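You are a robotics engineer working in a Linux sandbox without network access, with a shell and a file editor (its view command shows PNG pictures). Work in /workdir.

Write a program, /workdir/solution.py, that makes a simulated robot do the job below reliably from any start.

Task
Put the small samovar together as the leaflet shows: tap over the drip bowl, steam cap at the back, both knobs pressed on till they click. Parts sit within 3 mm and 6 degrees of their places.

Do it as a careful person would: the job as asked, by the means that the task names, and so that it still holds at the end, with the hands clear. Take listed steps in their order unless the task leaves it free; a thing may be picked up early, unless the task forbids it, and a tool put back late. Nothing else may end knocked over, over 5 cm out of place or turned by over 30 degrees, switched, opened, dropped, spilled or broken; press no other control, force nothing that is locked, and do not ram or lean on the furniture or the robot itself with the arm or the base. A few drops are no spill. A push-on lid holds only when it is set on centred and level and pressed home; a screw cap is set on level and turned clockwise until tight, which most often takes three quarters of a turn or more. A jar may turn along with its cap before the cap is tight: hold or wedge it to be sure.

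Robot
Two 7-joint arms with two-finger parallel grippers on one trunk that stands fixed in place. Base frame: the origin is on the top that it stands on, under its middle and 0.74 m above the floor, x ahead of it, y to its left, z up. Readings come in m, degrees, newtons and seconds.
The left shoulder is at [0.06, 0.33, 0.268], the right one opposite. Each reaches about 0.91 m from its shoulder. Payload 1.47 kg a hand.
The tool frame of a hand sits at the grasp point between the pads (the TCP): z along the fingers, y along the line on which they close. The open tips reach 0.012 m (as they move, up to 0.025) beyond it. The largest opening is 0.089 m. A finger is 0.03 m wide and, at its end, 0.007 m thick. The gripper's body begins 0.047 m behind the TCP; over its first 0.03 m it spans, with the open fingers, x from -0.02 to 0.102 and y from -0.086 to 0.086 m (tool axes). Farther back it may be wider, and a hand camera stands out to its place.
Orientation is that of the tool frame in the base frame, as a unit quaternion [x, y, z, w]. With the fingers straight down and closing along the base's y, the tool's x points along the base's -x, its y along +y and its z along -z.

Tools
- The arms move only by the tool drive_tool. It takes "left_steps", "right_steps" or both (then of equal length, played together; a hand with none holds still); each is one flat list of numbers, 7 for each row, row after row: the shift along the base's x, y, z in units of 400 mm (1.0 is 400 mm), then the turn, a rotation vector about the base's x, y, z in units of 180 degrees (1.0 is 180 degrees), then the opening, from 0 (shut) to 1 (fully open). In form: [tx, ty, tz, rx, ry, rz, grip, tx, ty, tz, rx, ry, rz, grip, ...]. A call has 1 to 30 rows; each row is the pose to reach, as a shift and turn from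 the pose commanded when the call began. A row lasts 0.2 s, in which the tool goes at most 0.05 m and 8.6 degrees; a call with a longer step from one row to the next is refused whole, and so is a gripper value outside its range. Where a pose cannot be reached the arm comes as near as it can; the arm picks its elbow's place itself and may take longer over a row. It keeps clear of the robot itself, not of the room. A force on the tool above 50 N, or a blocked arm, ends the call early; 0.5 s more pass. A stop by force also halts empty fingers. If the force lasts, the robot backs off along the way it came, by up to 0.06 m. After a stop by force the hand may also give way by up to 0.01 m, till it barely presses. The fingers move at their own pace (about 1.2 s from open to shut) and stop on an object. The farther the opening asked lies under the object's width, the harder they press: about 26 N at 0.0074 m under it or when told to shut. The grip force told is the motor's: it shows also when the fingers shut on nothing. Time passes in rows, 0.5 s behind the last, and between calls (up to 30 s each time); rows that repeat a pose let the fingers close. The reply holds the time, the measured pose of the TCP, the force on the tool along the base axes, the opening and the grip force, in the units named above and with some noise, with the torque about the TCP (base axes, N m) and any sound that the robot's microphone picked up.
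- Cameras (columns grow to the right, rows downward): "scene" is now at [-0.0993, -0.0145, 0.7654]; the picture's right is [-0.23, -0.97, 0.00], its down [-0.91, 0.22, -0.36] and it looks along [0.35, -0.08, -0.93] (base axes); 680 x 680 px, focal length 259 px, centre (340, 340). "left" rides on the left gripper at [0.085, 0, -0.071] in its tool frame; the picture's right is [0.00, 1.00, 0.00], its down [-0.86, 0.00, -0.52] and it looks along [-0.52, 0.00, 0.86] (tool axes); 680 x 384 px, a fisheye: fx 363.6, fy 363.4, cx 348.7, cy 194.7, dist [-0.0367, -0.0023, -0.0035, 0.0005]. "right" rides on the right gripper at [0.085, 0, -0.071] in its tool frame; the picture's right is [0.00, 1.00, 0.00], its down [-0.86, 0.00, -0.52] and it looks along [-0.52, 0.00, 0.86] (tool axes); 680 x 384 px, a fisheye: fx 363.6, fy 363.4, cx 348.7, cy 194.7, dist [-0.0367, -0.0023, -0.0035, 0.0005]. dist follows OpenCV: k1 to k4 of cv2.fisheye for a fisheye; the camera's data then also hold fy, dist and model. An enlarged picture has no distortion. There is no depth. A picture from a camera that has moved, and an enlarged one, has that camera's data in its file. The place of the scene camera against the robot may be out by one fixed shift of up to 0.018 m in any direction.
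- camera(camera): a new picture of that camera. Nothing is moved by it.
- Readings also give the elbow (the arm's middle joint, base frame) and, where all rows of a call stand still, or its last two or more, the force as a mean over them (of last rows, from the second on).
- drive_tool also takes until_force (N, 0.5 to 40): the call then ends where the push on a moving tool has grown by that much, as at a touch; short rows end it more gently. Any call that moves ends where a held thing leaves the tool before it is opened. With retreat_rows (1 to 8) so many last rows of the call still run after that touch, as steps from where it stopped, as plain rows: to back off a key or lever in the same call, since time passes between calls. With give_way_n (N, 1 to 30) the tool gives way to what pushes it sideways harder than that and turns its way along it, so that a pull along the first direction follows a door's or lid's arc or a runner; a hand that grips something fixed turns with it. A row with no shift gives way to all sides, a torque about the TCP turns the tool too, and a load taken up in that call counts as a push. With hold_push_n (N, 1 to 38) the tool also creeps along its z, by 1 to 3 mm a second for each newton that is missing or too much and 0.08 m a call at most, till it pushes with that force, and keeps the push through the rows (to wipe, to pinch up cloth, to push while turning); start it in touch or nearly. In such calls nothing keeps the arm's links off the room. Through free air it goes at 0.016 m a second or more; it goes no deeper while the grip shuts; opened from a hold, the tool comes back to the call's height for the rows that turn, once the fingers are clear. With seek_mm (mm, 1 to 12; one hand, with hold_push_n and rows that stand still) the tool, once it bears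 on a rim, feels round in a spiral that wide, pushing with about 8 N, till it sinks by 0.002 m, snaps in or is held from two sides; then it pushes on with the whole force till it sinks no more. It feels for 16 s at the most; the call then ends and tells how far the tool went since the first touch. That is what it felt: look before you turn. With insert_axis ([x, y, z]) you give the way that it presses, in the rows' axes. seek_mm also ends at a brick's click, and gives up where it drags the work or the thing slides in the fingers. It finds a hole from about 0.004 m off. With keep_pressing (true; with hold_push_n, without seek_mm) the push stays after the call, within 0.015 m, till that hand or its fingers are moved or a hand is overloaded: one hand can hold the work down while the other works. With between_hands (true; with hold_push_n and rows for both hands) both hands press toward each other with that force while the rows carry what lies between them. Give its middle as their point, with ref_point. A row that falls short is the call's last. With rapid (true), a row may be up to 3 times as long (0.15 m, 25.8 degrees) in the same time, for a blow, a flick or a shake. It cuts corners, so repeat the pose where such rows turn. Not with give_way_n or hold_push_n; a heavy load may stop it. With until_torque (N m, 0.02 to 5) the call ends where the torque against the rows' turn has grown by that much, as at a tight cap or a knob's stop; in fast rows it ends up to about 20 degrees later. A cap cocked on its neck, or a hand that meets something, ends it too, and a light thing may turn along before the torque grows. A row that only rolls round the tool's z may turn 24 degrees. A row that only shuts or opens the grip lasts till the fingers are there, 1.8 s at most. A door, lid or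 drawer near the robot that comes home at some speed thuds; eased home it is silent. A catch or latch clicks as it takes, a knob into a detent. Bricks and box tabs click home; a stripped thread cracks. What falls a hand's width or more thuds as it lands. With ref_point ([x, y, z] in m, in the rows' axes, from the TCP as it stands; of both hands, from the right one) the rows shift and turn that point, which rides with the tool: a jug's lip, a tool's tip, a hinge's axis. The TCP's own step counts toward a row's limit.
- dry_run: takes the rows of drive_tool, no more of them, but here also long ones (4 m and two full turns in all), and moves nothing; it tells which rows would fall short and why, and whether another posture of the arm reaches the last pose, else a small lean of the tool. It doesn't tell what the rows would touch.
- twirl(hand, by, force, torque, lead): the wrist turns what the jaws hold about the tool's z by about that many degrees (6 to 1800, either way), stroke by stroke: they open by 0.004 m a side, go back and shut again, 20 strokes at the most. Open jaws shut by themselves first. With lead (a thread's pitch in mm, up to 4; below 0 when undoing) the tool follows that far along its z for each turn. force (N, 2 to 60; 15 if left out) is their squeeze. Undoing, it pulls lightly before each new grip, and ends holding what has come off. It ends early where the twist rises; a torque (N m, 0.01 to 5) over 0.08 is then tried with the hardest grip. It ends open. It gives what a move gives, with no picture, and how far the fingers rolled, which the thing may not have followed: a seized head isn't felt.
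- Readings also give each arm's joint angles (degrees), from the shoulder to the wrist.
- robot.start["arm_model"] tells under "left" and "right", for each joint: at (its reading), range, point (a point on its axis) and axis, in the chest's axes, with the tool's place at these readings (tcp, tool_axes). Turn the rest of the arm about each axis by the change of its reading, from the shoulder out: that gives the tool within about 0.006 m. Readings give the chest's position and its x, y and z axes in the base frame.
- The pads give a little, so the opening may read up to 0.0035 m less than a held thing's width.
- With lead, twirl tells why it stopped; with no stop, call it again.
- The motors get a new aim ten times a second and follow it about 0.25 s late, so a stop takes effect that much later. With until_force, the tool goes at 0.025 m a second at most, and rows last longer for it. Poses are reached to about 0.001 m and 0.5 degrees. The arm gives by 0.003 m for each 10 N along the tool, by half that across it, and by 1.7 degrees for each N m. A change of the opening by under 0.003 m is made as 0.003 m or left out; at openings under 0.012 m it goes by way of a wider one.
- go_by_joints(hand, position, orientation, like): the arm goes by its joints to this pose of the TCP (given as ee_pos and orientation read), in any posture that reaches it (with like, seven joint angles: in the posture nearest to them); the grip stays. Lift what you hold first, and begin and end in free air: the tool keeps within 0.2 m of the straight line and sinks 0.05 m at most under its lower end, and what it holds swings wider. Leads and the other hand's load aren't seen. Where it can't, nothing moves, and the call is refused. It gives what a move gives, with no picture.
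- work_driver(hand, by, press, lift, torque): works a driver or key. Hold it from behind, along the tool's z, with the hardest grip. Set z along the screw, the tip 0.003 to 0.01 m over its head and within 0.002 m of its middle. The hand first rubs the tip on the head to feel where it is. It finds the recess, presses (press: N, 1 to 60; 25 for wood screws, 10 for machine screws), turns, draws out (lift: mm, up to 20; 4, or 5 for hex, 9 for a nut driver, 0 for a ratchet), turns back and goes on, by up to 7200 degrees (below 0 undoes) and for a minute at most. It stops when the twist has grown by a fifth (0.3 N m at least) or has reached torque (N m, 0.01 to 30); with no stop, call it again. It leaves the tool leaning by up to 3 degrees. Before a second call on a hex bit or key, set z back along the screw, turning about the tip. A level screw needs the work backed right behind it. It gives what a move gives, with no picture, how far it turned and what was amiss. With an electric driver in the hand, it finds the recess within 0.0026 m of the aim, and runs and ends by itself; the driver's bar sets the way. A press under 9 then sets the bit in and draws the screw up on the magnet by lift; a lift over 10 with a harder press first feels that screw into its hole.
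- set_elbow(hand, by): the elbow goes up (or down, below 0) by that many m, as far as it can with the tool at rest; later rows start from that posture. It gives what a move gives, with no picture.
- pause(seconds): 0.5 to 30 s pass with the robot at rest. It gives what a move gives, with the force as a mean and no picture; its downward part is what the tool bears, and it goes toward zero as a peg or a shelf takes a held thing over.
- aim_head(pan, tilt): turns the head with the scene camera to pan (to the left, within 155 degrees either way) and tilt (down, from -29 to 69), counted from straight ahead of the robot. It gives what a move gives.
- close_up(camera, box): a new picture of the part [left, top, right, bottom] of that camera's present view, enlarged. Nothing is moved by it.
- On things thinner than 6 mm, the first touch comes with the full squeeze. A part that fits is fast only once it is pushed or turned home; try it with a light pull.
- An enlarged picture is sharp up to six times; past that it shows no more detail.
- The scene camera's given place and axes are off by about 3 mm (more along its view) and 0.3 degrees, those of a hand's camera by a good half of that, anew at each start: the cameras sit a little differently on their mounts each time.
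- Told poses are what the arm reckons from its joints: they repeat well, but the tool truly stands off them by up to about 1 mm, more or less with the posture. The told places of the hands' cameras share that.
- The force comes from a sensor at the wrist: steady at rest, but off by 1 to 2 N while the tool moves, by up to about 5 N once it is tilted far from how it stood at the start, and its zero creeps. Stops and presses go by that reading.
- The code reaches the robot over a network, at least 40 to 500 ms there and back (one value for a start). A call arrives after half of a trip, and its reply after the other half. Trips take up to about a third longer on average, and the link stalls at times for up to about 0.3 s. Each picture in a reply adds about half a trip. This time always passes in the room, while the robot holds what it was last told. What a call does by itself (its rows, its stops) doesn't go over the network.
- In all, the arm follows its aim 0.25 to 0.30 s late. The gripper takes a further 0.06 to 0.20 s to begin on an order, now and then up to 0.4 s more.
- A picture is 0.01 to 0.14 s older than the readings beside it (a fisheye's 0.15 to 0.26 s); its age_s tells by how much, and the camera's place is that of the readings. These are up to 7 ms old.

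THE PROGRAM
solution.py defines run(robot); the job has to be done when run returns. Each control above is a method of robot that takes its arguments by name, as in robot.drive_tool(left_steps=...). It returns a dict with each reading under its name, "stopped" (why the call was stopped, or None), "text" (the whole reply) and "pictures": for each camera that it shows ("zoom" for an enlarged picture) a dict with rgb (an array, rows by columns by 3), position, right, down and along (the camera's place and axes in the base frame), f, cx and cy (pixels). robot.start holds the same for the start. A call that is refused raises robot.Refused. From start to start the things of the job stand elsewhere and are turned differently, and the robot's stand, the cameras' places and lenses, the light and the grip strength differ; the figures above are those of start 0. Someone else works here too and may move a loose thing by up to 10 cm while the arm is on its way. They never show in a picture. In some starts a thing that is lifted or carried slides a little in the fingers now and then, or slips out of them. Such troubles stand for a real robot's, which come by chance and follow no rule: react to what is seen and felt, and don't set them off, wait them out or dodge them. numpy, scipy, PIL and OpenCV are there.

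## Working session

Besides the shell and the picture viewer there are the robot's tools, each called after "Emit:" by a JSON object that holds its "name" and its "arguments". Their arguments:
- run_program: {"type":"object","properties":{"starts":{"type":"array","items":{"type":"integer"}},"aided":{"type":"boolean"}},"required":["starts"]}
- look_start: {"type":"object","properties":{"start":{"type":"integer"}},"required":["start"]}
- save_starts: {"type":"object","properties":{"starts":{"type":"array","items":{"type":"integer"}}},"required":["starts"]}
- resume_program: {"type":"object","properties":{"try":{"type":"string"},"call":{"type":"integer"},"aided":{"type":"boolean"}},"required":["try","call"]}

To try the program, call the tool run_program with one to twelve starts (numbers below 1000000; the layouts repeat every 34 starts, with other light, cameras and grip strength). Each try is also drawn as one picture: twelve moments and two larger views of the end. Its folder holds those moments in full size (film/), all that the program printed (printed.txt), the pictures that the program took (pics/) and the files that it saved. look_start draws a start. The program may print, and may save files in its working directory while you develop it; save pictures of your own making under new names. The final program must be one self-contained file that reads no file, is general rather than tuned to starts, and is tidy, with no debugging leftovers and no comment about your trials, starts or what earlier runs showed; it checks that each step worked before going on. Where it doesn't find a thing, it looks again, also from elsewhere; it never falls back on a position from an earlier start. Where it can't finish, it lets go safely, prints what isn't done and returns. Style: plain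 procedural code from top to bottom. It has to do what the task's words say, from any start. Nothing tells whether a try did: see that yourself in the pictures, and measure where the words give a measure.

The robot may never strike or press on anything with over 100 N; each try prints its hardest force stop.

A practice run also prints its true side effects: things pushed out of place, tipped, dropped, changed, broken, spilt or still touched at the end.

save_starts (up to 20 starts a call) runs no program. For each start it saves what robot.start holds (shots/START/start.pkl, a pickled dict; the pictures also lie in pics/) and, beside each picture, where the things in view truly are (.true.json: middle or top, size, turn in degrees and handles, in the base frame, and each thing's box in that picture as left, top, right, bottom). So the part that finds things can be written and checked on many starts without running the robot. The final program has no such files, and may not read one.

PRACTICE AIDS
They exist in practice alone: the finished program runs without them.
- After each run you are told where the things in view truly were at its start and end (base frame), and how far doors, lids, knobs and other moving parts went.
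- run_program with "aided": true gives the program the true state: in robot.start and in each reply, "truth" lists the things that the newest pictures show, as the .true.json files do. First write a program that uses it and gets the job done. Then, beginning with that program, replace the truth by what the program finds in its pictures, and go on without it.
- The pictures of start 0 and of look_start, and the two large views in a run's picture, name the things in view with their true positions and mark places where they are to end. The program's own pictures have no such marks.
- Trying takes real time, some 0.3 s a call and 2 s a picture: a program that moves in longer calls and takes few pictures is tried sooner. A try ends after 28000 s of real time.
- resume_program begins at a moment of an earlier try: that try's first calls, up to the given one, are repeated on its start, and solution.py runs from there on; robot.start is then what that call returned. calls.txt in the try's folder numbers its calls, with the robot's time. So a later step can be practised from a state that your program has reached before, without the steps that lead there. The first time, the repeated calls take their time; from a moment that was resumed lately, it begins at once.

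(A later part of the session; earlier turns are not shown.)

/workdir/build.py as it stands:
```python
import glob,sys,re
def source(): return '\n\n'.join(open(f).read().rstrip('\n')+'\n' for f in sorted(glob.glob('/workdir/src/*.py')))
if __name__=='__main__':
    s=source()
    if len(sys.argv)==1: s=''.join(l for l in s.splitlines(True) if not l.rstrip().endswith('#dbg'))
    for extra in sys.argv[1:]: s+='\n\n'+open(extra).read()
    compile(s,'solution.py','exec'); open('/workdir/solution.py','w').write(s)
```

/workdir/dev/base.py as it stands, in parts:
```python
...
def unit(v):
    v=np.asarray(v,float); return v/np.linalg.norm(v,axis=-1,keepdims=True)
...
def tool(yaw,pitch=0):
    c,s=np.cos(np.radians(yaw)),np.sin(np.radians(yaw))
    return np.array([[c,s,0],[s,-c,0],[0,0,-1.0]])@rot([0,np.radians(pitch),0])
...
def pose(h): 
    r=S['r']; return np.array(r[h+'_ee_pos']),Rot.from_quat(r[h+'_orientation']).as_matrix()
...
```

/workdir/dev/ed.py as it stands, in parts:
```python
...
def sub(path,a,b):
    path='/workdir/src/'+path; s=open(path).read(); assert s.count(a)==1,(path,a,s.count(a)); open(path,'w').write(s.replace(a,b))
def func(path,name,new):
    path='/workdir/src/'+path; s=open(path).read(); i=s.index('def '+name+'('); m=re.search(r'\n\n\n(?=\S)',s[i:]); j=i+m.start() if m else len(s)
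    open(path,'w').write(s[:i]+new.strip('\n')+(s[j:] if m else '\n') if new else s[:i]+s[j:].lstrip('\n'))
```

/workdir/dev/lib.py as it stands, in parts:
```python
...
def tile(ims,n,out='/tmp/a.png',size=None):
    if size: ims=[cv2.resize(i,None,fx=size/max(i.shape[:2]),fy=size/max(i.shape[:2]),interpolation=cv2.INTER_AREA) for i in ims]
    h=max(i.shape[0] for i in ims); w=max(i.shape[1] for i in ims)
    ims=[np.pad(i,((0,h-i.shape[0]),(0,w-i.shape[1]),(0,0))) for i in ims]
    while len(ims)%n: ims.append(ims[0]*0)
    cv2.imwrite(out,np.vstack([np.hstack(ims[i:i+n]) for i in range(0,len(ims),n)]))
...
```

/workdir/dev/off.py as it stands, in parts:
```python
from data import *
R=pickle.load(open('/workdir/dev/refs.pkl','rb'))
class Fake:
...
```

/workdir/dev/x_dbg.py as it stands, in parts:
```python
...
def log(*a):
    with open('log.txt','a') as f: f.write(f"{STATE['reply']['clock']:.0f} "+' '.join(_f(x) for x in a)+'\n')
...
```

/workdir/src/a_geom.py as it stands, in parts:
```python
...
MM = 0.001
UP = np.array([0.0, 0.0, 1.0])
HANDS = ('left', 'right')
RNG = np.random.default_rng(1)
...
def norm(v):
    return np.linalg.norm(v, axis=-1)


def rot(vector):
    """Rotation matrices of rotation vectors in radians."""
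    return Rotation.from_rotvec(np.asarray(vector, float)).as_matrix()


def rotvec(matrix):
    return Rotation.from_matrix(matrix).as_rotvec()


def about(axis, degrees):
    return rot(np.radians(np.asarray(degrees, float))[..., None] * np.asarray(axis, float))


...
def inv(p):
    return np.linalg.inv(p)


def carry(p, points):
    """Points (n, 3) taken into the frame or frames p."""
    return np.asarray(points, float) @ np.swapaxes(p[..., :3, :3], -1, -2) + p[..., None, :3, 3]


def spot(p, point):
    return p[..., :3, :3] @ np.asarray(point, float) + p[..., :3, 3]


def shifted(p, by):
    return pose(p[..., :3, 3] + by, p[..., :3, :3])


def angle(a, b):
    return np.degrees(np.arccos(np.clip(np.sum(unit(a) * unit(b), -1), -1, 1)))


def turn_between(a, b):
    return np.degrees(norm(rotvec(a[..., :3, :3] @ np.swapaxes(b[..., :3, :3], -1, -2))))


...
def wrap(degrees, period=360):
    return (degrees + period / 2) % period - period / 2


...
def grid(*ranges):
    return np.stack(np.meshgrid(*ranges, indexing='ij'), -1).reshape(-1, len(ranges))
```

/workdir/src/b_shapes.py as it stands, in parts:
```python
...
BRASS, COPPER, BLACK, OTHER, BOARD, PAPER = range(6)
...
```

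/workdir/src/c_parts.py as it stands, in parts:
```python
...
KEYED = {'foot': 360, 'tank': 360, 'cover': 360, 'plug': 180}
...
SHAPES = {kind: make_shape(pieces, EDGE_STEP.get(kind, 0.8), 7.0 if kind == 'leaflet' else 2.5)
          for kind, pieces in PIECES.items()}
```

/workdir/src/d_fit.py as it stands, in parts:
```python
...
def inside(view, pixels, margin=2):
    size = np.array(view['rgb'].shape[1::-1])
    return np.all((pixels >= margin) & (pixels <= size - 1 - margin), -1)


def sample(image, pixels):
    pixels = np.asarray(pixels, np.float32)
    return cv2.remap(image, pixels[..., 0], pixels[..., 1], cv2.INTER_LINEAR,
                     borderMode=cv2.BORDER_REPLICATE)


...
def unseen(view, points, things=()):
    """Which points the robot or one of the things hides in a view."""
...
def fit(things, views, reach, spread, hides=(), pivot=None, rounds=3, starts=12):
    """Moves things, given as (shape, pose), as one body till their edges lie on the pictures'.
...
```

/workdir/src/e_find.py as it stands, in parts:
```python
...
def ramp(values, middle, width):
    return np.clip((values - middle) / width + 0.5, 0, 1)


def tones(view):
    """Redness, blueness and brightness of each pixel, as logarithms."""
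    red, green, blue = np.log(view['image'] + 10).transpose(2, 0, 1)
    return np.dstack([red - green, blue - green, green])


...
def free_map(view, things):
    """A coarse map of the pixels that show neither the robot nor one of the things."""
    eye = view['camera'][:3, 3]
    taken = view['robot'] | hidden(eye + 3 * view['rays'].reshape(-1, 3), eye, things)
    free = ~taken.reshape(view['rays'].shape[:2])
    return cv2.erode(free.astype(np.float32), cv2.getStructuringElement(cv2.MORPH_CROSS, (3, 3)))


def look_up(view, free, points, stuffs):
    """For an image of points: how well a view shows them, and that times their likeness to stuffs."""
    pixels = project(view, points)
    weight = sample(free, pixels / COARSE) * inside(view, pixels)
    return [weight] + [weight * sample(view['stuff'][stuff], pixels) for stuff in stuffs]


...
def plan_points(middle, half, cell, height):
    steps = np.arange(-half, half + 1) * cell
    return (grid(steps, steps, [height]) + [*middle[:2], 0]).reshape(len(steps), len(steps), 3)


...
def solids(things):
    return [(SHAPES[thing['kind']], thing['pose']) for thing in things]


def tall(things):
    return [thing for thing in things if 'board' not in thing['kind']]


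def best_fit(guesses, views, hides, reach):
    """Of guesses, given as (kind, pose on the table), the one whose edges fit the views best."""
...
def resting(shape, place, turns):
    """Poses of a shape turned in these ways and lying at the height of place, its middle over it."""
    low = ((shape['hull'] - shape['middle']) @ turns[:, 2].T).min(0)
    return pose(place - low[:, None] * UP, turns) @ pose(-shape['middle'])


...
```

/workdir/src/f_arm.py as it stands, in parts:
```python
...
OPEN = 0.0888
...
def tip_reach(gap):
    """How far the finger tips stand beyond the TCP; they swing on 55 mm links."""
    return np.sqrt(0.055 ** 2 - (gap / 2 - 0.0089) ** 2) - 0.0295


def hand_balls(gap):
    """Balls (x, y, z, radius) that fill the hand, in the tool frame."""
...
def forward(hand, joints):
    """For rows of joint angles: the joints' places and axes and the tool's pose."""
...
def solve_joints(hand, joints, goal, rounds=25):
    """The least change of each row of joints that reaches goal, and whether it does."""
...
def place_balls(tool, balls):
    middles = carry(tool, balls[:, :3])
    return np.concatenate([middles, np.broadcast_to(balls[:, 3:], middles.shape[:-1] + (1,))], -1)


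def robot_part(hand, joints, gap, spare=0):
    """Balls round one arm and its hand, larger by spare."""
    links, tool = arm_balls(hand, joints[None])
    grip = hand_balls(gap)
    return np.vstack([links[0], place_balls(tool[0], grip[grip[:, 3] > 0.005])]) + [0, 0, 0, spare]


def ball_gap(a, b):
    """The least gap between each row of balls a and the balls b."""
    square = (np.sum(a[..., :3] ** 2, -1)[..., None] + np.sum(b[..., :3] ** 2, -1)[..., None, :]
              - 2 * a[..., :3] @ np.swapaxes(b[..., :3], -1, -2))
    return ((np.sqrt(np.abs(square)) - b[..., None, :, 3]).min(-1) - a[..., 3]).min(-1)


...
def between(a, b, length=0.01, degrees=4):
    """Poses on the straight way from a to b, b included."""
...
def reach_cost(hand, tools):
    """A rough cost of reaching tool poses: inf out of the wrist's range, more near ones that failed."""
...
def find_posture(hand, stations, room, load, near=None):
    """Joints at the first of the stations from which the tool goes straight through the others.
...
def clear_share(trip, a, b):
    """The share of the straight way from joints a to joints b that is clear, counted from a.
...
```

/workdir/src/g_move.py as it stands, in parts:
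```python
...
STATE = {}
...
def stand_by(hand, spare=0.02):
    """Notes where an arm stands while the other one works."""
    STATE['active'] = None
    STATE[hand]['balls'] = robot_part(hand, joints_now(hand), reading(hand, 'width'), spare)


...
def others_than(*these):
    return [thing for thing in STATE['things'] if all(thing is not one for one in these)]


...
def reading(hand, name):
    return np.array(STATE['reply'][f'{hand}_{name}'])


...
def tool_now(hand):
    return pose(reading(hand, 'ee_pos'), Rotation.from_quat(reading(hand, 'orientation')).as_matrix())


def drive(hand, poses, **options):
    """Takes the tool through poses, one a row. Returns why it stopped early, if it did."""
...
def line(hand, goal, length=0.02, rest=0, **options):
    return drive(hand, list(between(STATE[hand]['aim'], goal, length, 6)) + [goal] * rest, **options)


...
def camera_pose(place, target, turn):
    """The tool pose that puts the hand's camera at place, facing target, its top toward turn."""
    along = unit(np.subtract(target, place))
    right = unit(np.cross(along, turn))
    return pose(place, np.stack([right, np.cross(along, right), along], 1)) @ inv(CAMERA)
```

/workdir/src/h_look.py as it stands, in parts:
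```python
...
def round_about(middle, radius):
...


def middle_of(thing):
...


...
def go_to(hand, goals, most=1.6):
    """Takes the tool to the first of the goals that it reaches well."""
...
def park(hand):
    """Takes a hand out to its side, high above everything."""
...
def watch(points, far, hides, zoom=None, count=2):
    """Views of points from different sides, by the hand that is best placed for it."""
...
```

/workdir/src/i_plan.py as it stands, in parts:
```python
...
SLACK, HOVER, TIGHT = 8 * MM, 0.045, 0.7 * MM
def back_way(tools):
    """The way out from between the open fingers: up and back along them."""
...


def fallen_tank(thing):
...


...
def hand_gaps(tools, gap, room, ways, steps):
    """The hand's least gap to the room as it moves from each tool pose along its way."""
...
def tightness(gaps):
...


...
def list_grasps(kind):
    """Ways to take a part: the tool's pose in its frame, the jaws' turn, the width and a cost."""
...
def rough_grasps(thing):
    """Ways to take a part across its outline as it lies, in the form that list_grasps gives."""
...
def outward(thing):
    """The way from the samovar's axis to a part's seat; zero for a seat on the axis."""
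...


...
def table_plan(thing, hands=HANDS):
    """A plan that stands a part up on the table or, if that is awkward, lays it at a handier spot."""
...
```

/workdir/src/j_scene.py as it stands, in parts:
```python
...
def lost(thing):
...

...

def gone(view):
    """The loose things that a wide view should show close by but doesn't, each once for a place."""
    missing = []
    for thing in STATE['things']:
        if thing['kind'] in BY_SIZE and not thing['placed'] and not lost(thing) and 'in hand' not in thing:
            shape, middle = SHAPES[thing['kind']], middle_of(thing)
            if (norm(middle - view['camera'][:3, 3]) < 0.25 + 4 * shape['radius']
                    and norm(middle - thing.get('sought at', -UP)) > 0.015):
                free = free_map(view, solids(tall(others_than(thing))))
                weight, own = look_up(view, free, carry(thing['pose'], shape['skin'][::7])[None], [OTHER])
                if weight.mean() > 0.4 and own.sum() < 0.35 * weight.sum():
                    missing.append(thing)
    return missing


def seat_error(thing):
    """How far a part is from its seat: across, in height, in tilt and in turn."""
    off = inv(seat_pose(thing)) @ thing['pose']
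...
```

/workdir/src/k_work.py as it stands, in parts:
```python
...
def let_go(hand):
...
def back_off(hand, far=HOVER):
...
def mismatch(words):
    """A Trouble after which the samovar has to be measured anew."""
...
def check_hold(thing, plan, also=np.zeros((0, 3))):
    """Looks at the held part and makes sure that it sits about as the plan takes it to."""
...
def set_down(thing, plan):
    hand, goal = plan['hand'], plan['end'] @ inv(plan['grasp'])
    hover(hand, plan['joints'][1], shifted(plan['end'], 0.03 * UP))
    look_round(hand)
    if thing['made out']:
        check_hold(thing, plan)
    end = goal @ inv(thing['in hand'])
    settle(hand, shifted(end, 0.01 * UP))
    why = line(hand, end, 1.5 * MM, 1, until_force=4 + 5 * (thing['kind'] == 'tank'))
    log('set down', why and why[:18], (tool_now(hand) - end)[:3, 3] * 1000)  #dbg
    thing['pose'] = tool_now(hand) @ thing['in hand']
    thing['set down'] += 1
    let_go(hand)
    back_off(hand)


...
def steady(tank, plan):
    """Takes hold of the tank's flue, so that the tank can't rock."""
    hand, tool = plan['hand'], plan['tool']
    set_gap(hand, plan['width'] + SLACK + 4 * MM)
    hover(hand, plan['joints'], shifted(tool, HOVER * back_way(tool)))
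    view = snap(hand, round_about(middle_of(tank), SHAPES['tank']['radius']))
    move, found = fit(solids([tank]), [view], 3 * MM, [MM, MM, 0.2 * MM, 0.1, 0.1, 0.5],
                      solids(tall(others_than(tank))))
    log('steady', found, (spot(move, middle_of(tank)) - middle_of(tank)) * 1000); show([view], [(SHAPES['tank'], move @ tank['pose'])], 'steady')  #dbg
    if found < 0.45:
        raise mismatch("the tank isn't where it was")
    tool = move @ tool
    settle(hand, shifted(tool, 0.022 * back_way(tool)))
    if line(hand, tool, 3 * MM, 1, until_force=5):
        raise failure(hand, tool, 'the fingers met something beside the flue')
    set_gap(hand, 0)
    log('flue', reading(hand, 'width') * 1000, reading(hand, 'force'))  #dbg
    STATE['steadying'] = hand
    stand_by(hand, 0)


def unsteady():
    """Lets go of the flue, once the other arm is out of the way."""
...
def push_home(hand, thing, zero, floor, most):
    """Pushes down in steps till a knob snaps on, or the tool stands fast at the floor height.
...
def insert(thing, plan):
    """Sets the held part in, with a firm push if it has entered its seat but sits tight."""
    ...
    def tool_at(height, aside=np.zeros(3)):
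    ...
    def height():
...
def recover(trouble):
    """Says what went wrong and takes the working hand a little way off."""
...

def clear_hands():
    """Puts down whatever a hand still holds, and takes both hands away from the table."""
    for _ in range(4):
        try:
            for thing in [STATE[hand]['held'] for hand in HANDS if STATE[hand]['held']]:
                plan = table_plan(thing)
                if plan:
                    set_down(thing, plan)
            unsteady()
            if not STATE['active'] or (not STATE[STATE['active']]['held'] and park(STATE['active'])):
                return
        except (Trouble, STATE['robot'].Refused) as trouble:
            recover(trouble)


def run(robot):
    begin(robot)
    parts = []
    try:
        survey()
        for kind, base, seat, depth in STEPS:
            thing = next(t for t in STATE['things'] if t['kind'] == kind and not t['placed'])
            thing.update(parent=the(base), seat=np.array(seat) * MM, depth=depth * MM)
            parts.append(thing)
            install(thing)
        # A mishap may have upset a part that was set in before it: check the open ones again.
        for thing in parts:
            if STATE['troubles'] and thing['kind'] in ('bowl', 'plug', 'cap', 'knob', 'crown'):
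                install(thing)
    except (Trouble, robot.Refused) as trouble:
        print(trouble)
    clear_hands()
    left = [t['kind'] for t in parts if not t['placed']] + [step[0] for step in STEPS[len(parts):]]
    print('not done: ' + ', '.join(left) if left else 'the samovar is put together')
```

```bash
cd /workdir && python dev/dist.py 038 040 041; grep -hv '#dbg$' src/*.py | awk '{n=length($0); if(n>100)a++; if(n>105)b++; if(n>110)c++} END{print a,b,c}'; cat dev/ed.py; cat dev/x_fault.py
```

```text
held | bow 0.91/0.72 cap 0.86/0.80 cov 0.89/0.76 cro 0.91/0.86 dam 0.89/0.81 gra 0.87/0.77 kno 0.87/0.75 plu 0.85/0.74 tan 0.92/0.80
insp found | bow 0.87/0.61 cap 0.84/0.64 cov 0.89/0.73 cro 0.82/0.63 dam 0.87/0.64 foo 0.89/0.82 gra 0.87/0.61 kno 0.75/0.58 plu 0.82/0.63 tan 0.89/0.84
insp sure | bow 0.87/0.73 cap 0.86/0.71 cov 0.80/0.74 cro 0.80/0.70 dam 0.84/0.68 foo 0.89/0.80 gra 0.88/0.74 kno 0.78/0.66 plu 0.84/0.72 tan 0.85/0.77
parent | cov 0.79/0.55 foo 0.77/0.56 tan 0.72/0.51
pick | bow 0.94/0.51 cap 0.86/0.73 cov 0.91/0.85 cro 0.91/0.85 dam 0.90/0.85 gra 0.90/0.82 kno 0.80/0.49 plu 0.87/0.77 tan 0.92/0.90
seat across | bow 0.67/1.72 cap 0.61/1.48 cov 0.53/1.14 cro 0.48/1.58 dam 0.84/2.48 gra 0.68/1.44 kno 0.40/1.86 plu 0.33/1.39 tan 0.82/1.36
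seat found | bow 0.87/0.69 cap 0.86/0.70 cov 0.87/0.71 cro 0.82/0.62 dam 0.85/0.72 gra 0.90/0.68 kno 0.78/0.62 plu 0.85/0.64 tan 0.89/0.85
seat height | bow 0.48/1.69 cap 0.29/1.75 cov 0.11/0.99 cro 0.20/1.08 dam 0.26/1.71 gra 0.14/0.66 kno 0.59/2.62 plu 0.40/2.50 tan 0.86/2.21
seat tilt | bow 0.29/0.86 cap 0.61/1.61 cov 0.21/1.09 cro 0.49/1.42 dam 0.43/2.23 gra 0.26/1.15 kno 0.64/3.71 plu 0.84/2.52 tan 0.20/0.51
seat turn | cov 0.17/4.94 plu 0.56/2.47 tan 0.27/1.03
survey | boa 0.88/0.82 bow 0.86/0.79 cap 0.68/0.61 cov 0.81/0.78 cro 0.76/0.60 dam 0.75/0.68 foo 0.84/0.79 gra 0.83/0.75 kno 0.76/0.63 lea 0.94/0.82 plu 0.71/0.60 tan 0.80/0.75
target | bow 0.76/0.61 cap 0.89/0.69 cov 0.84/0.79 cro 0.91/0.81 dam 0.77/0.64 gra 0.81/0.71 kno 0.89/0.73 plu 0.67/0.58 tan 0.95/0.75
81 33 9
import re
def sub(path,a,b):
    path='/workdir/src/'+path; s=open(path).read(); assert s.count(a)==1,(path,a,s.count(a)); open(path,'w').write(s.replace(a,b))
def func(path,name,new):
    path='/workdir/src/'+path; s=open(path).read(); i=s.index('def '+name+'('); m=re.search(r'\n\n\n(?=\S)',s[i:]); j=i+m.start() if m else len(s)
    open(path,'w').write(s[:i]+new.strip('\n')+(s[j:] if m else '\n') if new else s[:i]+s[j:].lstrip('\n'))
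_line_up,_push_home,_once=line_up,push_home,set()
def line_up(thing,plan):
    goal=_line_up(thing,plan); k=thing['kind']
    if k in('tank','plug','cover') and k not in _once:
        _once.add(k); log('FAULT turn',k); return goal@pose(turn=about(UP,{'tank':5,'plug':9,'cover':-8}[k]))
    if k in('bowl','cap','damper') and k not in _once:
        _once.add(k); log('FAULT shift',k); return shifted(goal,np.array([{'bowl':6,'cap':3,'damper':4}[k],0,0])*MM)
    return goal
def push_home(hand,thing,zero,floor,most):
    if thing['kind']=='knob' and 'knob' not in _once:
        _once.add('knob'); log('FAULT no push'); return False
    return _push_home(hand,thing,zero,floor,most)
```

```bash
cd /workdir && grep -h ' seat ' runs/03[78]_*/log.txt runs/04*/log.txt | awk '$2=="seat" && ($5>2.0 || $6>1.8 || $7>3.5)' | head -40; grep -h ' seat ' runs/03[78]_*/log.txt runs/04*/log.txt | wc -l; du -sh runs; df -h . | tail -1
```

```text
842 seat knob 0.82 0.63 2.00 0.90 0
952 seat knob 0.70 0.59 1.88 1.68 0
1184 seat knob 0.71 2.15 0.02 2.74 0
1234 seat knob 0.70 0.39 2.62 1.38 0
1278 seat plug 0.77 0.90 2.50 1.88 1.00
1242 seat damper 0.72 2.48 0.26 1.88 0
1857 seat knob 0.70 0.85 0.58 3.71 0
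1096 seat plug 0.64 0.60 2.15 0.26 2.47
519
4.4G	runs
/dev/vda        252G  6.0G   76G   8% /
```

```bash
cd /workdir && cp -r src dev/src_041 && for f in src/*.py; do grep -nv '#dbg$' $f | awk -v f=$(basename $f | cut -c1) '{i=index($0,":"); if(length($0)-i>100) print f":"$0}'; done
```

```text
b:103:    cells = np.unique(np.floor((skin - middle) / (radius / 3.5)), axis=0, return_inverse=True)[1].ravel()
b:157:                    base + way * r0 + share * line, unit(line), unit(way * rise - axis * flare)), 1))
c:18:              [(17, 0), (24.5, 0), (26, 1.5), (26, 11), (36, 11), (52.3, 31.2), (57.9, 55), (58.1, 83),
d:69:    """For the edges of things: how they move with a change of pose, and the picture's edges near."""
e:22:        seen.append(sample(tones(view), pixels[None])[0, inside(view, pixels) & ~unseen(view, points)])
e:33:    brass = np.maximum(ramp(-blue - 1.3 * red, 0.13, 0.1), ramp(light, 0.3, 0.1) * ramp(-red, 0.12, 0.08))
e:55:    """For an image of points: how well a view shows them, and that times their likeness to stuffs."""
e:71:    """Places within reach of middle where a patch of a shape's size and colour lies on the table."""
e:79:    near, wide = (cv2.GaussianBlur(own, (0, 0), size) / (cv2.GaussianBlur(weight, (0, 0), size) + 0.3)
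e:98:        maps = np.array([look_up(view, free, plan_points(middle, half + shifts, cell, middle[2] + lift),
e:111:        halo = np.array([cv2.dilate(b.reshape(side, side), np.ones((7, 7))).ravel() for b in body]) - body
e:112:        shared = shared + sum((labels == s).astype(np.float32) @ w.T for s, w in zip(stuffs, windows[1:]))
e:134:        move, found = fit([(SHAPES[kind], p)], views, reach, [0.6 * reach] * 2 + [0, 0, 0, 3], hides, rounds=5)
e:148:        smooth = dict(view, stuff=[cv2.morphologyEx(view['stuff'][PAPER], cv2.MORPH_CLOSE, np.ones((25, 25)))])
e:182:    return best_fit([(kind, p) for kind in ('tank board', 'parts board') for p in guess], views, hides, 15 * MM)
e:186:    """Poses of a shape turned in these ways and lying at the height of place, its middle over it."""
e:235:                move, found = fit([(shape, p)], views, shape['radius'] / 8 + MM, ways, hides, rounds=4)
f:23:    finger += [(0, y + 20, z - 56, 10), (0, y + 30, z - 64, 9), (0, 0.7 * y + 47, -40 - 0.6 * y, 10),
f:68:            slope = slope * ~((joints <= low) & (step < 0) | (joints >= high) & (step > 0))[..., None]
f:74:    """Balls round the links, and the tool's pose: 2 at the shoulder, 7 up to the elbow, then the rest."""
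f:80:    balls += [(shoulder + k * (upper - shoulder) + out * aside[:, 1], radius) for k, out, radius in (
f:177:    """A rough cost of reaching tool poses: inf out of the wrist's range, more near ones that failed."""
f:234:    good &= norm(tool[:, :3, 3] - np.clip(tool[:, :3, 3], places.min(0), places.max(0))) < trip['stray']
f:241:    turns, arch = forward(trip['hand'], joints)[2][:, :3, :3], 1 - np.abs(np.linspace(-1, 1, 9)) ** 3
f:245:        if good.all() and all(clear_share(dict(trip, stray=0.16), a, b) == 1 for a, b in zip(path, path[1:])):
f:251:    """A clear way from two trees that are grown toward each other, or None; the limits ease as they grow."""
f:282:        a, b = (path[k] + RNG.choice([0, 1, RNG.random()]) * (path[k + 1] - path[k]) for k in (i, j))
g:56:    return pose(reading(hand, 'ee_pos'), Rotation.from_quat(reading(hand, 'orientation')).as_matrix())
g:64:        steps = np.c_[(rows[:, :3, 3] - aim[:3, 3]) / 0.4, rotvec(rows[:, :3, :3] @ aim[:3, :3].T) / np.pi,
g:73:            me['aim'] = way[np.argmin(norm(way[:, :3, 3] - now[:3, 3]) + turn_between(way, now) * MM / 5)]
g:79:    return drive(hand, list(between(STATE[hand]['aim'], goal, length, 6)) + [goal] * rest, **options)
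g:103:    """One short move by the joints, or by rows where the robot refuses that. Tells if it got there."""
h:4:    return [(SHAPES['finger'], tool @ pose([0, s * gap / 2, tip_reach(gap)], about(UP, 90 - 90 * s)))
h:13:    return np.vstack([place_balls(tool_now(hand), own), place_balls(tool_now(other), hand_balls(OPEN)),
h:60:        STATE[hand]['mount'] = inv(tool) @ inv(fits[best][0] @ tries[best]) @ tool @ STATE[hand]['mount']
h:119:        if go_to(hand, [camera_pose(column + (0.36 + d) * out + [0, 0, 0.48 + d], column + aim * out, out)
h:137:    cost = lean / (2 if held else 20) + angle(turns[:, :, 0], out * [1, 1, 0]) / 150 + reach_cost(hand, tools)
h:149:        norm(points.mean(0) - STATE[hand]['arm']['points'][0]) - 0.4) - 0.15 * (hand == STATE['active']))
i:19:    'grate': ((0, 20, 40, 60), (110, 125)), 'bowl': ((0, 20, 40), (65, 80, 95)), 'tank': ((0,), None),
i:38:    """The tool's way up with a part. A fallen tank is raised about its base, as it hangs upright."""
i:44:        return list(shifted(poses, (carry(p, shape['hull'])[:, 2].min() + 0.05 * share) * UP) @ inv(p) @ tool)
i:75:        pitches = np.arange(-60, 61, 15) if kind == 'tank' else np.arange(-165, 166, 7.5 if width < 30 else 15)
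i:81:    cost += {'tank': 2.5, 'plug': 3}.get(kind, 0) * np.abs(np.sin(np.radians(turn) * 360 / KEYED.get(kind, 360)))
i:91:    spans = (carry(thing['pose'], SHAPES[thing['kind']]['hull']) - middle_of(thing)) @ turns[:, :, 1].T
i:102:    tips = np.array([[x, y, 0, 1] for x in (-0.012, 0.012) for y in (-1, 1)]) * np.ones((len(holds), 1, 1))
i:112:    grasps, turns, widths, costs = rough_grasps(thing) if aim['rough'] else list_grasps(thing['kind'])
i:135:            gaps[ball_gap(place_balls(tools[some], hand_balls(width + SLACK)), columns) < 8 * MM] = 0
i:136:            found += [dict(grasp=grasps[i], width=width, stance=attitudes[i] @ holds[i], cost=costs[i] + c)
i:146:    hold = grasp if aim['keyed'] else pose(turn=about(UP, np.degrees(np.arctan2(*grasp[:2, 1])))) @ grasp
i:156:    gaps[some] = np.minimum(gaps[some], hand_gaps(tools[some], width, room, UP, (0, aim['depth'] + 0.012)))
i:170:        if counts.get(way, 0) >= 2 or (style not in ends and len(ends) > 10000 / (len(aim['frames']) + 30)):
i:177:            total = grasp['cost'] + costs + reach_cost(hand, tools) + 0.15 * (hand != STATE['active'])
i:179:            pairs += [(total[i], hand, grasp, tool, tools[i]) for i in np.argsort(total)[:30] if total[i] < 99]
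i:191:                postures[key] = find_posture(hand, stations, room, load, joints[0] if joints else None)
i:212:    joints = np.vstack([*plan['joints'], solve_joints(busy, plan['joints'][1][None], plan['end'])[0]])
i:213:    beside = np.vstack([robot_part(busy, q, plan['width'] + SLACK) for q in joints[0 if early else 1:]])
i:215:    costs = tightness(hand_gaps(tools, width + SLACK, room, back_way(tools), (0, 0.008, 0.02, HOVER)))
i:220:        posture = find_posture(hand, [shifted(tools[i], HOVER * back_way(tools[i])), tools[i]], room, load)
i:261:    """The aim that stands for free level spots, handy for the arm that best reaches the part's seat.
i:270:    spots = grid(np.arange(-0.14, 0.25, 0.02), np.arange(-0.46, 0.47, 0.02), [0]) + centre * [1, 1, 0]
i:299:    """A plan that stands a part up on the table or, if that is awkward, lays it at a handier spot."""
i:304:        if thing['kind'] != 'tank' and tilts is not None and cost > max(12 + 3 * thing['set down'], handicap):
i:312:    """The plug goes in while the other hand steadies the tank; else it is stood up for a better start."""
i:324:    return table_plan(plug, [max(HANDS, key=lambda hand: unit(columns[hand]) @ outward(plug))]) or best
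i:334:    if direct and not fallen_tank(thing) and (direct['cost'] < 3.5 or thing['set down'] > (0 if upright else 3)):
j:16:BY_SIZE = ('foot', 'tank', 'cover', 'crown', 'bowl', 'grate', 'damper', 'plug', 'cap', 'knob', 'knob')
j:87:            views = watch(round_about(middle + 0.09 * UP, 0.08), 0.33, solids(tall(others)), count=3)
j:111:        move, found = fit([(shape, guess @ q) for shape, q in solids(body)], views, 2.5 * shift, ways,
j:165:        if thing['kind'] in BY_SIZE and not thing['placed'] and not lost(thing) and 'in hand' not in thing:
j:170:                weight, own = look_up(view, free, carry(thing['pose'], shape['skin'][::7])[None], [OTHER])
j:195:            thing['pose'] = seat @ pose(RNG.uniform([-4, -4, 0], [4, 4, 14]) * MM, rot(RNG.normal(0, 0.15, 3)))
j:207:    return across < 4.5 * MM and height < most and tilt < 5.5 and turn < (4 if thing['kind'] == 'plug' else 2.2)
k:4:    """Whether the hand still has its part; if not, the part is taken to be on its seat or the table below."""
k:9:        below = resting(SHAPES[thing['kind']], tool_now(hand)[:3, 3] * [1, 1, 0], np.eye(3)[None])[0]
k:144:    """Brings the held part over its seat by sight. Returns its pose at the seat as seen from here."""
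k:150:        view = check_hold(thing, plan, round_about(goal[:3, 3], SHAPES[thing['kind']]['radius'] + 0.015))
k:205:    me, snapped, lean = STATE[hand], False, outward(thing) * (0 if thing['kind'] == 'plug' else 0.15)
k:212:        fast = thing['kind'] != 'knob' and now < floor + 1.5 * MM and before - now < 0.4 * MM and force[2] > 9
k:248:            thing['snapped'] = push_home(hand, thing, zero, tool_at(0)[2, 3], 24 if kind == 'knob' else 36)
k:256:    thing['pose'], thing['at seat'] = plan['end'] @ inv(plan['grasp']) @ pose(max(0, height()) * UP), True
k:353:            if not STATE['active'] or (not STATE[STATE['active']]['held'] and park(STATE['active'])):
```

```bash
cd /workdir && cat > /tmp/wrap.txt <<'EOF'
@b:103
    cells = np.floor((skin - middle) / (radius / 3.5))
    cells = np.unique(cells, axis=0, return_inverse=True)[1].ravel()
@b:157
                    base + way * r0 + share * line, unit(line),
                    unit(way * rise - axis * flare)), 1))
@c:18
              [(17, 0), (24.5, 0), (26, 1.5), (26, 11), (36, 11), (52.3, 31.2), (57.9, 55),
@c:19
               (58.1, 83), (55, 112), (50.75, 112), (53, 65), (49, 32.2), (19.45, 32.2),
@c:20
               (19.45, 160), (17.5, 160), (17, 0)]),
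@d:69
    """For the edges of things: how they move with a change of pose, and the near edges seen."""
@e:22
        shown = inside(view, pixels) & ~unseen(view, points)
        seen.append(sample(tones(view), pixels[None])[0, shown])
@e:33
    gleam = ramp(light, 0.3, 0.1) * ramp(-red, 0.12, 0.08)
    brass = np.maximum(ramp(-blue - 1.3 * red, 0.13, 0.1), gleam)
@e:55
    """For an image of points: how well a view shows them, and that times each stuff's map."""
@e:71
    """Places within reach of middle where there is a patch of a shape's size and colour."""
@e:79
    near, wide = (cv2.GaussianBlur(own, (0, 0), size)
                  / (cv2.GaussianBlur(weight, (0, 0), size) + 0.3)
@e:98
        planes = [plan_points(middle, half + shifts, cell, middle[2] + lift) for lift in lifts]
@e:99
        maps = np.array([look_up(view, free, plane, stuffs + [OTHER]) for plane in planes])
@e:111
        halo = [cv2.dilate(b.reshape(side, side), np.ones((7, 7))).ravel() for b in body] - body
@e:112
        for stuff, window in zip(stuffs, windows[1:]):
            shared = shared + (labels == stuff).astype(np.float32) @ window.T
@e:134
        spread = [0.6 * reach, 0.6 * reach, 0, 0, 0, 3]
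        move, found = fit([(SHAPES[kind], p)], views, reach, spread, hides, rounds=5)
@e:148
        blank = cv2.morphologyEx(view['stuff'][PAPER], cv2.MORPH_CLOSE, np.ones((25, 25)))
@e:149
        maps = look_up(dict(view, stuff=[blank]), free_map(view, []), carry(poses, points), [0])
@e:182
    guesses = [(kind, p) for kind in ('tank board', 'parts board') for p in guess]
    return best_fit(guesses, views, hides, 15 * MM)
@e:186
    """Poses of a shape that is turned in these ways and rests on place with its middle over it."""
@e:235
                move, found = fit([(shape, p)], views, shape['radius'] / 8 + MM, ways, hides,
                                  rounds=4)
@f:23
    finger += [(0, y + 20, z - 56, 10), (0, y + 30, z - 64, 9),
@f:24
               (0, 0.7 * y + 47, -40 - 0.6 * y, 10), (0, 0.4 * y + 44, -78, 10)]
@f:68
            at_limit = (joints <= low) & (step < 0) | (joints >= high) & (step > 0)
            slope = slope * ~at_limit[..., None]
@f:74
    """Balls round the links (2 at the shoulder, 7 to the elbow, the rest) and the tool's pose."""
@f:80
    balls += [(shoulder + k * (upper - shoulder) + out * aside[:, 1], r) for k, out, r in (
@f:177
    """A rough cost of reaching tool poses: inf out of range, more near ones that failed."""
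@f:233
    at, places = tool[:, :3, 3], trip['places']
@f:234
    good &= norm(at - np.clip(at, places.min(0), places.max(0))) < trip['stray']
@f:240
    joints, trip = np.linspace(*trip['ends'], 9), dict(trip, stray=0.16)
@f:241
    turns = forward(trip['hand'], joints)[2][:, :3, :3]
    arch = 1 - np.abs(np.linspace(-1, 1, 9)) ** 3
@f:245
        if good.all() and all(clear_share(trip, a, b) == 1 for a, b in zip(path, path[1:])):
@f:251
    """A clear way from two trees grown toward each other under easing limits, or None."""
@f:282
        a, b = (path[k] + RNG.choice([0, 1, RNG.random()]) * (path[k + 1] - path[k])
                for k in (i, j))
@g:56
    turn = Rotation.from_quat(reading(hand, 'orientation')).as_matrix()
    return pose(reading(hand, 'ee_pos'), turn)
@g:64
        steps = np.c_[(rows[:, :3, 3] - aim[:3, 3]) / 0.4,
                      rotvec(rows[:, :3, :3] @ aim[:3, :3].T) / np.pi,
@g:73
            off = norm(way[:, :3, 3] - now[:3, 3]) + turn_between(way, now) * MM / 5
            me['aim'] = way[np.argmin(off)]
@g:79
    poses = list(between(STATE[hand]['aim'], goal, length, 6)) + [goal] * rest
    return drive(hand, poses, **options)
@g:103
    """One short move by the joints, or by rows if that is refused. Tells if it got there."""
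@h:4
    return [(SHAPES['finger'], tool @ pose([0, y, tip_reach(gap)], about(UP, turn)))
@h:5
            for y, turn in ((gap / 2, 0), (-gap / 2, 180))]
@h:13
    return np.vstack([place_balls(tool_now(hand), own),
                      place_balls(tool_now(other), hand_balls(OPEN)),
@h:60
        error = fits[best][0] @ tries[best]
        STATE[hand]['mount'] = inv(tool) @ inv(error) @ tool @ STATE[hand]['mount']
@h:119
        eyes = [column + (0.36 + d) * out + (0.48 + d) * UP for d in (0, 0.02, 0.04)]
@h:120
        if go_to(hand, [camera_pose(eye, column + aim * out, out) for eye in eyes]):
@h:137
    cost = lean / (2 if held else 20) + angle(turns[:, :, 0], out * [1, 1, 0]) / 150
    cost += reach_cost(hand, tools)
@h:148
    costs = {hand: abs(norm(points.mean(0) - STATE[hand]['arm']['points'][0]) - 0.4)
             - 0.15 * (hand == STATE['active']) for hand in HANDS}
@h:149
    hands = [hand for hand in HANDS if STATE[hand]['held']] or sorted(HANDS, key=costs.get)
@i:19
    'grate': ((0, 20, 40, 60), (110, 125)),
    'bowl': ((0, 20, 40), (65, 80, 95)),
    'tank': ((0,), None),
@i:20
    'plug': ((0,), (95, 110)),
    'cover': ((0, 20, 40, 60), None),
    'cap': ((0, 10, 20), (95, 110)),
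@i:21
    'knob': ((0, 8), (95, 110, 125)),
    'crown': ((0, 20), (85, 100, 115)),
@i:38
    """The tool's way up with a part. A fallen tank is raised about its base to hang upright."""
@i:44
        heights = carry(p, shape['hull'])[:, 2].min() + 0.05 * share
        return list(shifted(poses, heights * UP) @ inv(p) @ tool)
@i:75
        most = 60 if kind == 'tank' else 165
        pitches = np.arange(-most, most + 1, 7.5 if width < 30 else 15)
@i:81
    askew = np.abs(np.sin(np.radians(turn) * 360 / KEYED.get(kind, 360)))
    cost += {'tank': 2.5, 'plug': 3}.get(kind, 0) * askew
@i:91
    corners = carry(thing['pose'], SHAPES[thing['kind']]['hull']) - middle_of(thing)
    spans = corners @ turns[:, :, 1].T
@i:102
    tips = np.tile(grid((-0.012, 0.012), (-1, 1), [0], [1]), (len(holds), 1, 1))
@i:112
    listed = rough_grasps(thing) if aim['rough'] else list_grasps(thing['kind'])
    grasps, turns, widths, costs = listed
@i:135
            opened = place_balls(tools[some], hand_balls(width + SLACK))
            gaps[ball_gap(opened, columns) < 8 * MM] = 0
@i:136
            found += [dict(grasp=grasps[i], width=width, stance=attitudes[i] @ holds[i], cost=cost)
@i:137
                      for i, cost in zip(some, costs[some] + tightness(gaps)) if np.isfinite(cost)]
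@i:146
    unturn = pose(turn=about(UP, np.degrees(np.arctan2(*grasp[:2, 1]))))
    hold = grasp if aim['keyed'] else unturn @ grasp
@i:156
    going_in = hand_gaps(tools[some], width, room, UP, (0, aim['depth'] + 0.012))
    gaps[some] = np.minimum(gaps[some], going_in)
@i:170
        enough = len(ends) > 10000 / (len(aim['frames']) + 30)
        if counts.get(way, 0) >= 2 or (enough and style not in ends):
@i:177
            total = grasp['cost'] + costs + reach_cost(hand, tools)
            total += 0.15 * (hand != STATE['active'])
@i:179
            pairs += [(total[i], hand, grasp, tool, tools[i])
                      for i in np.argsort(total)[:30] if total[i] < 99]
@i:191
                postures[key] = find_posture(hand, stations, room, load, *joints)
@i:212
    at_seat = solve_joints(busy, plan['joints'][1][None], plan['end'])[0][0]
@i:213
    joints = plan['joints'][0 if early else 1:] + [at_seat]
    beside = np.vstack([robot_part(busy, q, plan['width'] + SLACK) for q in joints])
@i:215
    gaps = hand_gaps(tools, width + SLACK, room, back_way(tools), (0, 0.008, 0.02, HOVER))
    costs = tightness(gaps)
@i:220
        stations = [shifted(tools[i], HOVER * back_way(tools[i])), tools[i]]
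        posture = find_posture(hand, stations, room, load)
@i:261
    """The aim that stands for free level spots, handy for the arm that best reaches the seat.
@i:270
    spots = grid(np.arange(-0.14, 0.25, 0.02), np.arange(-0.46, 0.47, 0.02), [0])
    spots[:, :2] += centre[:2]
@i:299
    """A plan that stands a part up on the table or, if that is awkward, lays it down elsewhere."""
@i:304
        awkward = cost > max(12 + 3 * thing['set down'], handicap)
        if awkward and thing['kind'] != 'tank' and tilts is not None:
@i:312
    """The plug goes in while the other hand steadies the tank, or first to a handier spot."""
@i:324
    at_tap = max(HANDS, key=lambda hand: unit(columns[hand]) @ outward(plug))
    return table_plan(plug, [at_tap]) or best
@i:334
    tried_enough = thing['set down'] > (0 if upright else 3)
    if direct and not fallen_tank(thing) and (direct['cost'] < 3.5 or tried_enough):
@j:16
BY_SIZE = ('foot', 'tank', 'cover', 'crown', 'bowl', 'grate', 'damper', 'plug', 'cap',
           'knob', 'knob')
@j:87
            above = round_about(middle + 0.09 * UP, 0.08)
            views = watch(above, 0.33, solids(tall(others)), count=3)
@j:111
        move, found = fit([(shape, guess @ q) for shape, q in solids(body)], views, 2.5 * shift,
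@j:112
                          ways, hides, rounds=4)
@j:195
            nudge = pose(RNG.uniform([-4, -4, 0], [4, 4, 14]) * MM, rot(RNG.normal(0, 0.15, 3)))
            thing['pose'] = seat @ nudge
@j:206
    most_height = {'bowl': 2.6, 'knob': 5}.get(thing['kind'], 3) * MM
@j:207
    most_turn = 4 if thing['kind'] == 'plug' else 2.2
    return across < 3 * MM and height < most_height and tilt < 5.5 and turn < most_turn
@k:4
    """Whether the hand still has its part; a lost one is taken to be on its seat or the table."""
@k:9
        under = tool_now(hand)[:3, 3] * [1, 1, 0]
        below = resting(SHAPES[thing['kind']], under, np.eye(3)[None])[0]
@k:144
    """Brings the held part over its seat by sight. Returns its pose at the seat, as seen."""
@k:150
        seat = round_about(goal[:3, 3], SHAPES[thing['kind']]['radius'] + 0.015)
        view = check_hold(thing, plan, seat)
@k:205
    me, snapped = STATE[hand], False
    lean = outward(thing) * (0 if thing['kind'] == 'plug' else 0.15)
@k:212
        stalled = before - now < 0.4 * MM and force[2] > 9
        fast = thing['kind'] != 'knob' and now < floor + 1.5 * MM and stalled
@k:248
            most = 24 if kind == 'knob' else 36
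            thing['snapped'] = push_home(hand, thing, zero, tool_at(0)[2, 3], most)
@k:256
    thing['pose'] = plan['end'] @ inv(plan['grasp']) @ pose(max(0, height()) * UP)
    thing['at seat'] = True
EOF
cat > /tmp/wrap.py <<'EOF'
import glob,re,sys
edits={}
for blk in re.split(r'^@(?=[a-k]:\d+$)',open('/tmp/wrap.txt').read(),flags=re.M)[1:]:
    head,body=blk.split('\n',1); f,n=head.split(':'); edits.setdefault(f,{})[int(n)]=body
for f,e in edits.items():
    p=glob.glob(f'/workdir/src/{f}_*.py')[0]; L=open(p).read().splitlines(True)
    for n,b in e.items():
        if len(L[n-1])<=101: print(f,n,L[n-1].rstrip())
        L[n-1]=b
    open(p,'w').write(''.join(L))
EOF
python /tmp/wrap.py
```

```text
c 19                (55, 112), (50.75, 112), (53, 65), (49, 32.2), (19.45, 32.2), (19.45, 160),
c 20                (17.5, 160), (17, 0)]),
e 99                                  stuffs + [OTHER]) for lift in lifts])
e 149         maps = look_up(smooth, free_map(view, []), carry(poses, points), [0])
f 24                (0, 0.4 * y + 44, -78, 10)]
f 233     places = trip['places']
f 240     joints = np.linspace(*trip['ends'], 9)
h 5             for s in (1, -1)]
h 120                         for d in (0, 0.02, 0.04)]):
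h 148     hands = [hand for hand in HANDS if STATE[hand]['held']] or sorted(HANDS, key=lambda hand: abs(
i 20     'plug': ((0,), (95, 110)), 'cover': ((0, 20, 40, 60), None), 'cap': ((0, 10, 20), (95, 110)),
i 21     'knob': ((0, 8), (95, 110, 125)), 'crown': ((0, 20), (85, 100, 115)),
i 137                       for i, c in zip(some, tightness(gaps)) if np.isfinite(c)]
j 112                           hides, rounds=4)
j 206     most = {'bowl': 2.6, 'knob': 5}.get(thing['kind'], 3.2) * MM
```

```bash
cd /workdir && cat > /tmp/e.py <<'EOF'
import sys; sys.path.insert(0,'/workdir/dev')
from ed import *
func('j_scene.py','gone','''
def gone(view):
    """The loose things that a wide view should show close by but doesn't, each once for a place."""
    missing = []
    for thing in STATE['things']:
        if thing['kind'] not in BY_SIZE or thing['placed'] or lost(thing) or 'in hand' in thing:
            continue
        shape, middle = SHAPES[thing['kind']], middle_of(thing)
        if (norm(middle - view['camera'][:3, 3]) < 0.25 + 4 * shape['radius']
                and norm(middle - thing.get('sought at', -UP)) > 0.015):
            free = free_map(view, solids(tall(others_than(thing))))
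            points = carry(thing['pose'], shape['skin'][::7])
            weight, own = look_up(view, free, points[None], [OTHER])
            if weight.mean() > 0.4 and own.sum() < 0.35 * weight.sum():
                missing.append(thing)
    return missing
''')
sub('k_work.py',"""    why = line(hand, end, 1.5 * MM, 1, until_force=4 + 5 * (thing['kind'] == 'tank'))
    log('set down', why and why[:18], (tool_now""","""    line(hand, end, 1.5 * MM, 1, until_force=4 + 5 * (thing['kind'] == 'tank'))
    log('set down', (tool_now""")
sub('k_work.py',"""    STATE['steadying'] = hand
    stand_by(hand, 0)
""","""    STATE['steadying'] = hand
    stand_by(hand, 0)
    if abs(reading(hand, 'width') - plan['width']) > 4.5 * MM:
        raise mismatch("the flue wasn't gripped right")
""")
func('k_work.py','clear_hands','''
def put_aside(hand, planned):
    """Sets a held part on a free spot or, failing that, lowers it till it rests on something."""
    plan = planned and table_plan(STATE[hand]['held'])
    if plan:
        set_down(STATE[hand]['held'], plan)
    else:
        now = STATE[hand]['aim']
        line(hand, shifted(now, -now[2, 3] * UP), 4 * MM, until_force=5)
        let_go(hand)
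        back_off(hand)


def clear_hands():
    """Puts down whatever a hand still holds, and takes both hands away from the table."""
    for attempt in range(5):
        try:
            for hand in filter(holding, HANDS):
                put_aside(hand, planned=attempt < 3)
            unsteady()
            if not STATE['active'] or park(STATE['active']):
                return
        except (Trouble, STATE['robot'].Refused) as trouble:
            recover(trouble)
''')
EOF
python /tmp/e.py; grep -h '^[0-9]* flue' runs/04*/log.txt | awk '{print $3}' | sort -n | sed -n '1p;$p'; for f in src/*.py; do grep -nv '#dbg$' $f | awk -v f=$(basename $f | cut -c1) '{i=index($0,":"); if(length($0)-i>100) print f":"$0}'; done; cat dev/off.py | head -60
```

```text
39.90
40.10
from data import *
R=pickle.load(open('/workdir/dev/refs.pkl','rb'))
class Fake:
    class Refused(Exception): pass
def setup(run):
    r=Fake(); n=int(run.split('start')[1]); r.start=pickle.load(open(f'/workdir/shots/{n}/start.pkl','rb')); begin(r); STATE['reply']=dict(r.start)
    if not os.path.exists('/workdir/dev/truths.pkl'): pickle.dump({k:load(k)[2] for k in RUNS},open('/workdir/dev/truths.pkl','wb'))
    T=pickle.load(open('/workdir/dev/truths.pkl','rb'))[run]
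    things=[{'kind':o['kind'],'pose':o['pose'].copy(),'placed':False,'at seat':False} for o in R[run]]
    for t in T:
        k=t['name'].replace('samovar ','')
        if k in('leaflet','tank board','parts board'): things.append(dict(kind=k,pose=pose([*t['centre'][:2],0],about(UP,t['yaw'])),placed=False))
    STATE['things']=things; room=room_of(things)
    for h,side in(('right',-1),('left',1)):
        j=PARKED; STATE['reply'][h+'_joint angles']=j; stand_by(h)
    return things
SE={'grate':('foot',(0,0,34.3),26),'bowl':('foot',(0,-96,7.6),4),'tank':('foot',(0,0,49),19),'plug':('tank',(0,-84,33.6),21),'cover':('tank',(0,0,105.8),55),'cap':('cover',(0,43,9.25),12),'knob':('cover',(43,0,9.25),11),'crown':('cover',(0,0,28.3),26),'damper':('tank',(0,0,152),8)}
def desc(t,pl):
    if not pl: return 'NONE'
    a=t['pose']@pl['grasp']; b=pl['end']; g=b@inv(pl['grasp'])
    return f"{pl['hand'][0]}{pl['cost']:.1f} {angle(a[:3,2],-UP):.0f}>{angle(b[:3,2],-UP):.0f}"+('' if pl['aim']['seat'] else f" T{angle(g[:3,2],UP):.0f}")
if __name__=='__main__':
  for run in RUNS[int(sys.argv[1])::2]:
    things=setup(run); line=run[4:]; k=1; t00=time.time()
    get=lambda kind:[t for t in things if t['kind']==kind and not(kind=='knob' and t['placed'])][0]
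    for kind in('grate','bowl','tank','plug','cover','cap','knob','knob','crown','damper'):
        t=get(kind); par,at,depth=SE[kind]; at=np.array(at)*MM
        if kind=='knob': at=at*[k,1,1]; k=-k
        t.update(parent=get(par),seat=at,depth=depth*MM); t['set down']=0; line+=f" |{kind[:3]}({angle(t['pose'][:3,2],UP):.0f})"
        for i in range(4):
            pl=choose_plan(t); line+=' '+desc(t,pl)
            if not pl or pl['aim']['seat']: break
            g=pl['end']@inv(pl['grasp']); ax=g[:3,2]; t['set down']+=1
            turn=np.eye(3) if ax[2]>.3 else swing(UP,unit(ax*[1,1,0])-.05*UP)
            t['pose']=resting(SHAPES[kind],g[:3,3]*[1,1,0],turn[None])[0]; t['pose'][2,3]+=floor_levels(g[None,:3,3])[0]
        t['pose']=seat_pose(t); t['placed']=True
    print(line,f't{time.time()-t00:.0f}',flush=True)
```

```bash
cd /workdir && cat > /tmp/e.py <<'EOF'
import sys; sys.path.insert(0,'/workdir/dev')
from ed import *
sub('k_work.py',"""    except (Trouble, robot.Refused) as trouble:
        print(trouble)
    clear_hands()""","""    except Exception as trouble:
        print(f'giving up: {trouble}')
        import traceback; log(traceback.format_exc())  #dbg
    clear_hands()""")
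EOF
python /tmp/e.py; python build.py dev/x_dbg.py; cd dev; export OMP_NUM_THREADS=1 OPENBLAS_NUM_THREADS=1; timeout 100 python off.py 0 | cut -c1-330 | head -3; timeout 60 python plugs.py 0 | cut -c1-200 | head -3
```

```text
041_start68 yaw106 | r1.8 4>0 T0[0.21 0.14] | l4.0 0>1 t19
041_start70 yaw-177 | r0.7 2>0 T0[0.29 0.03] | l2.9 0>1 t17
037_start38 yaw19 | r3.9 4>0 t2
```

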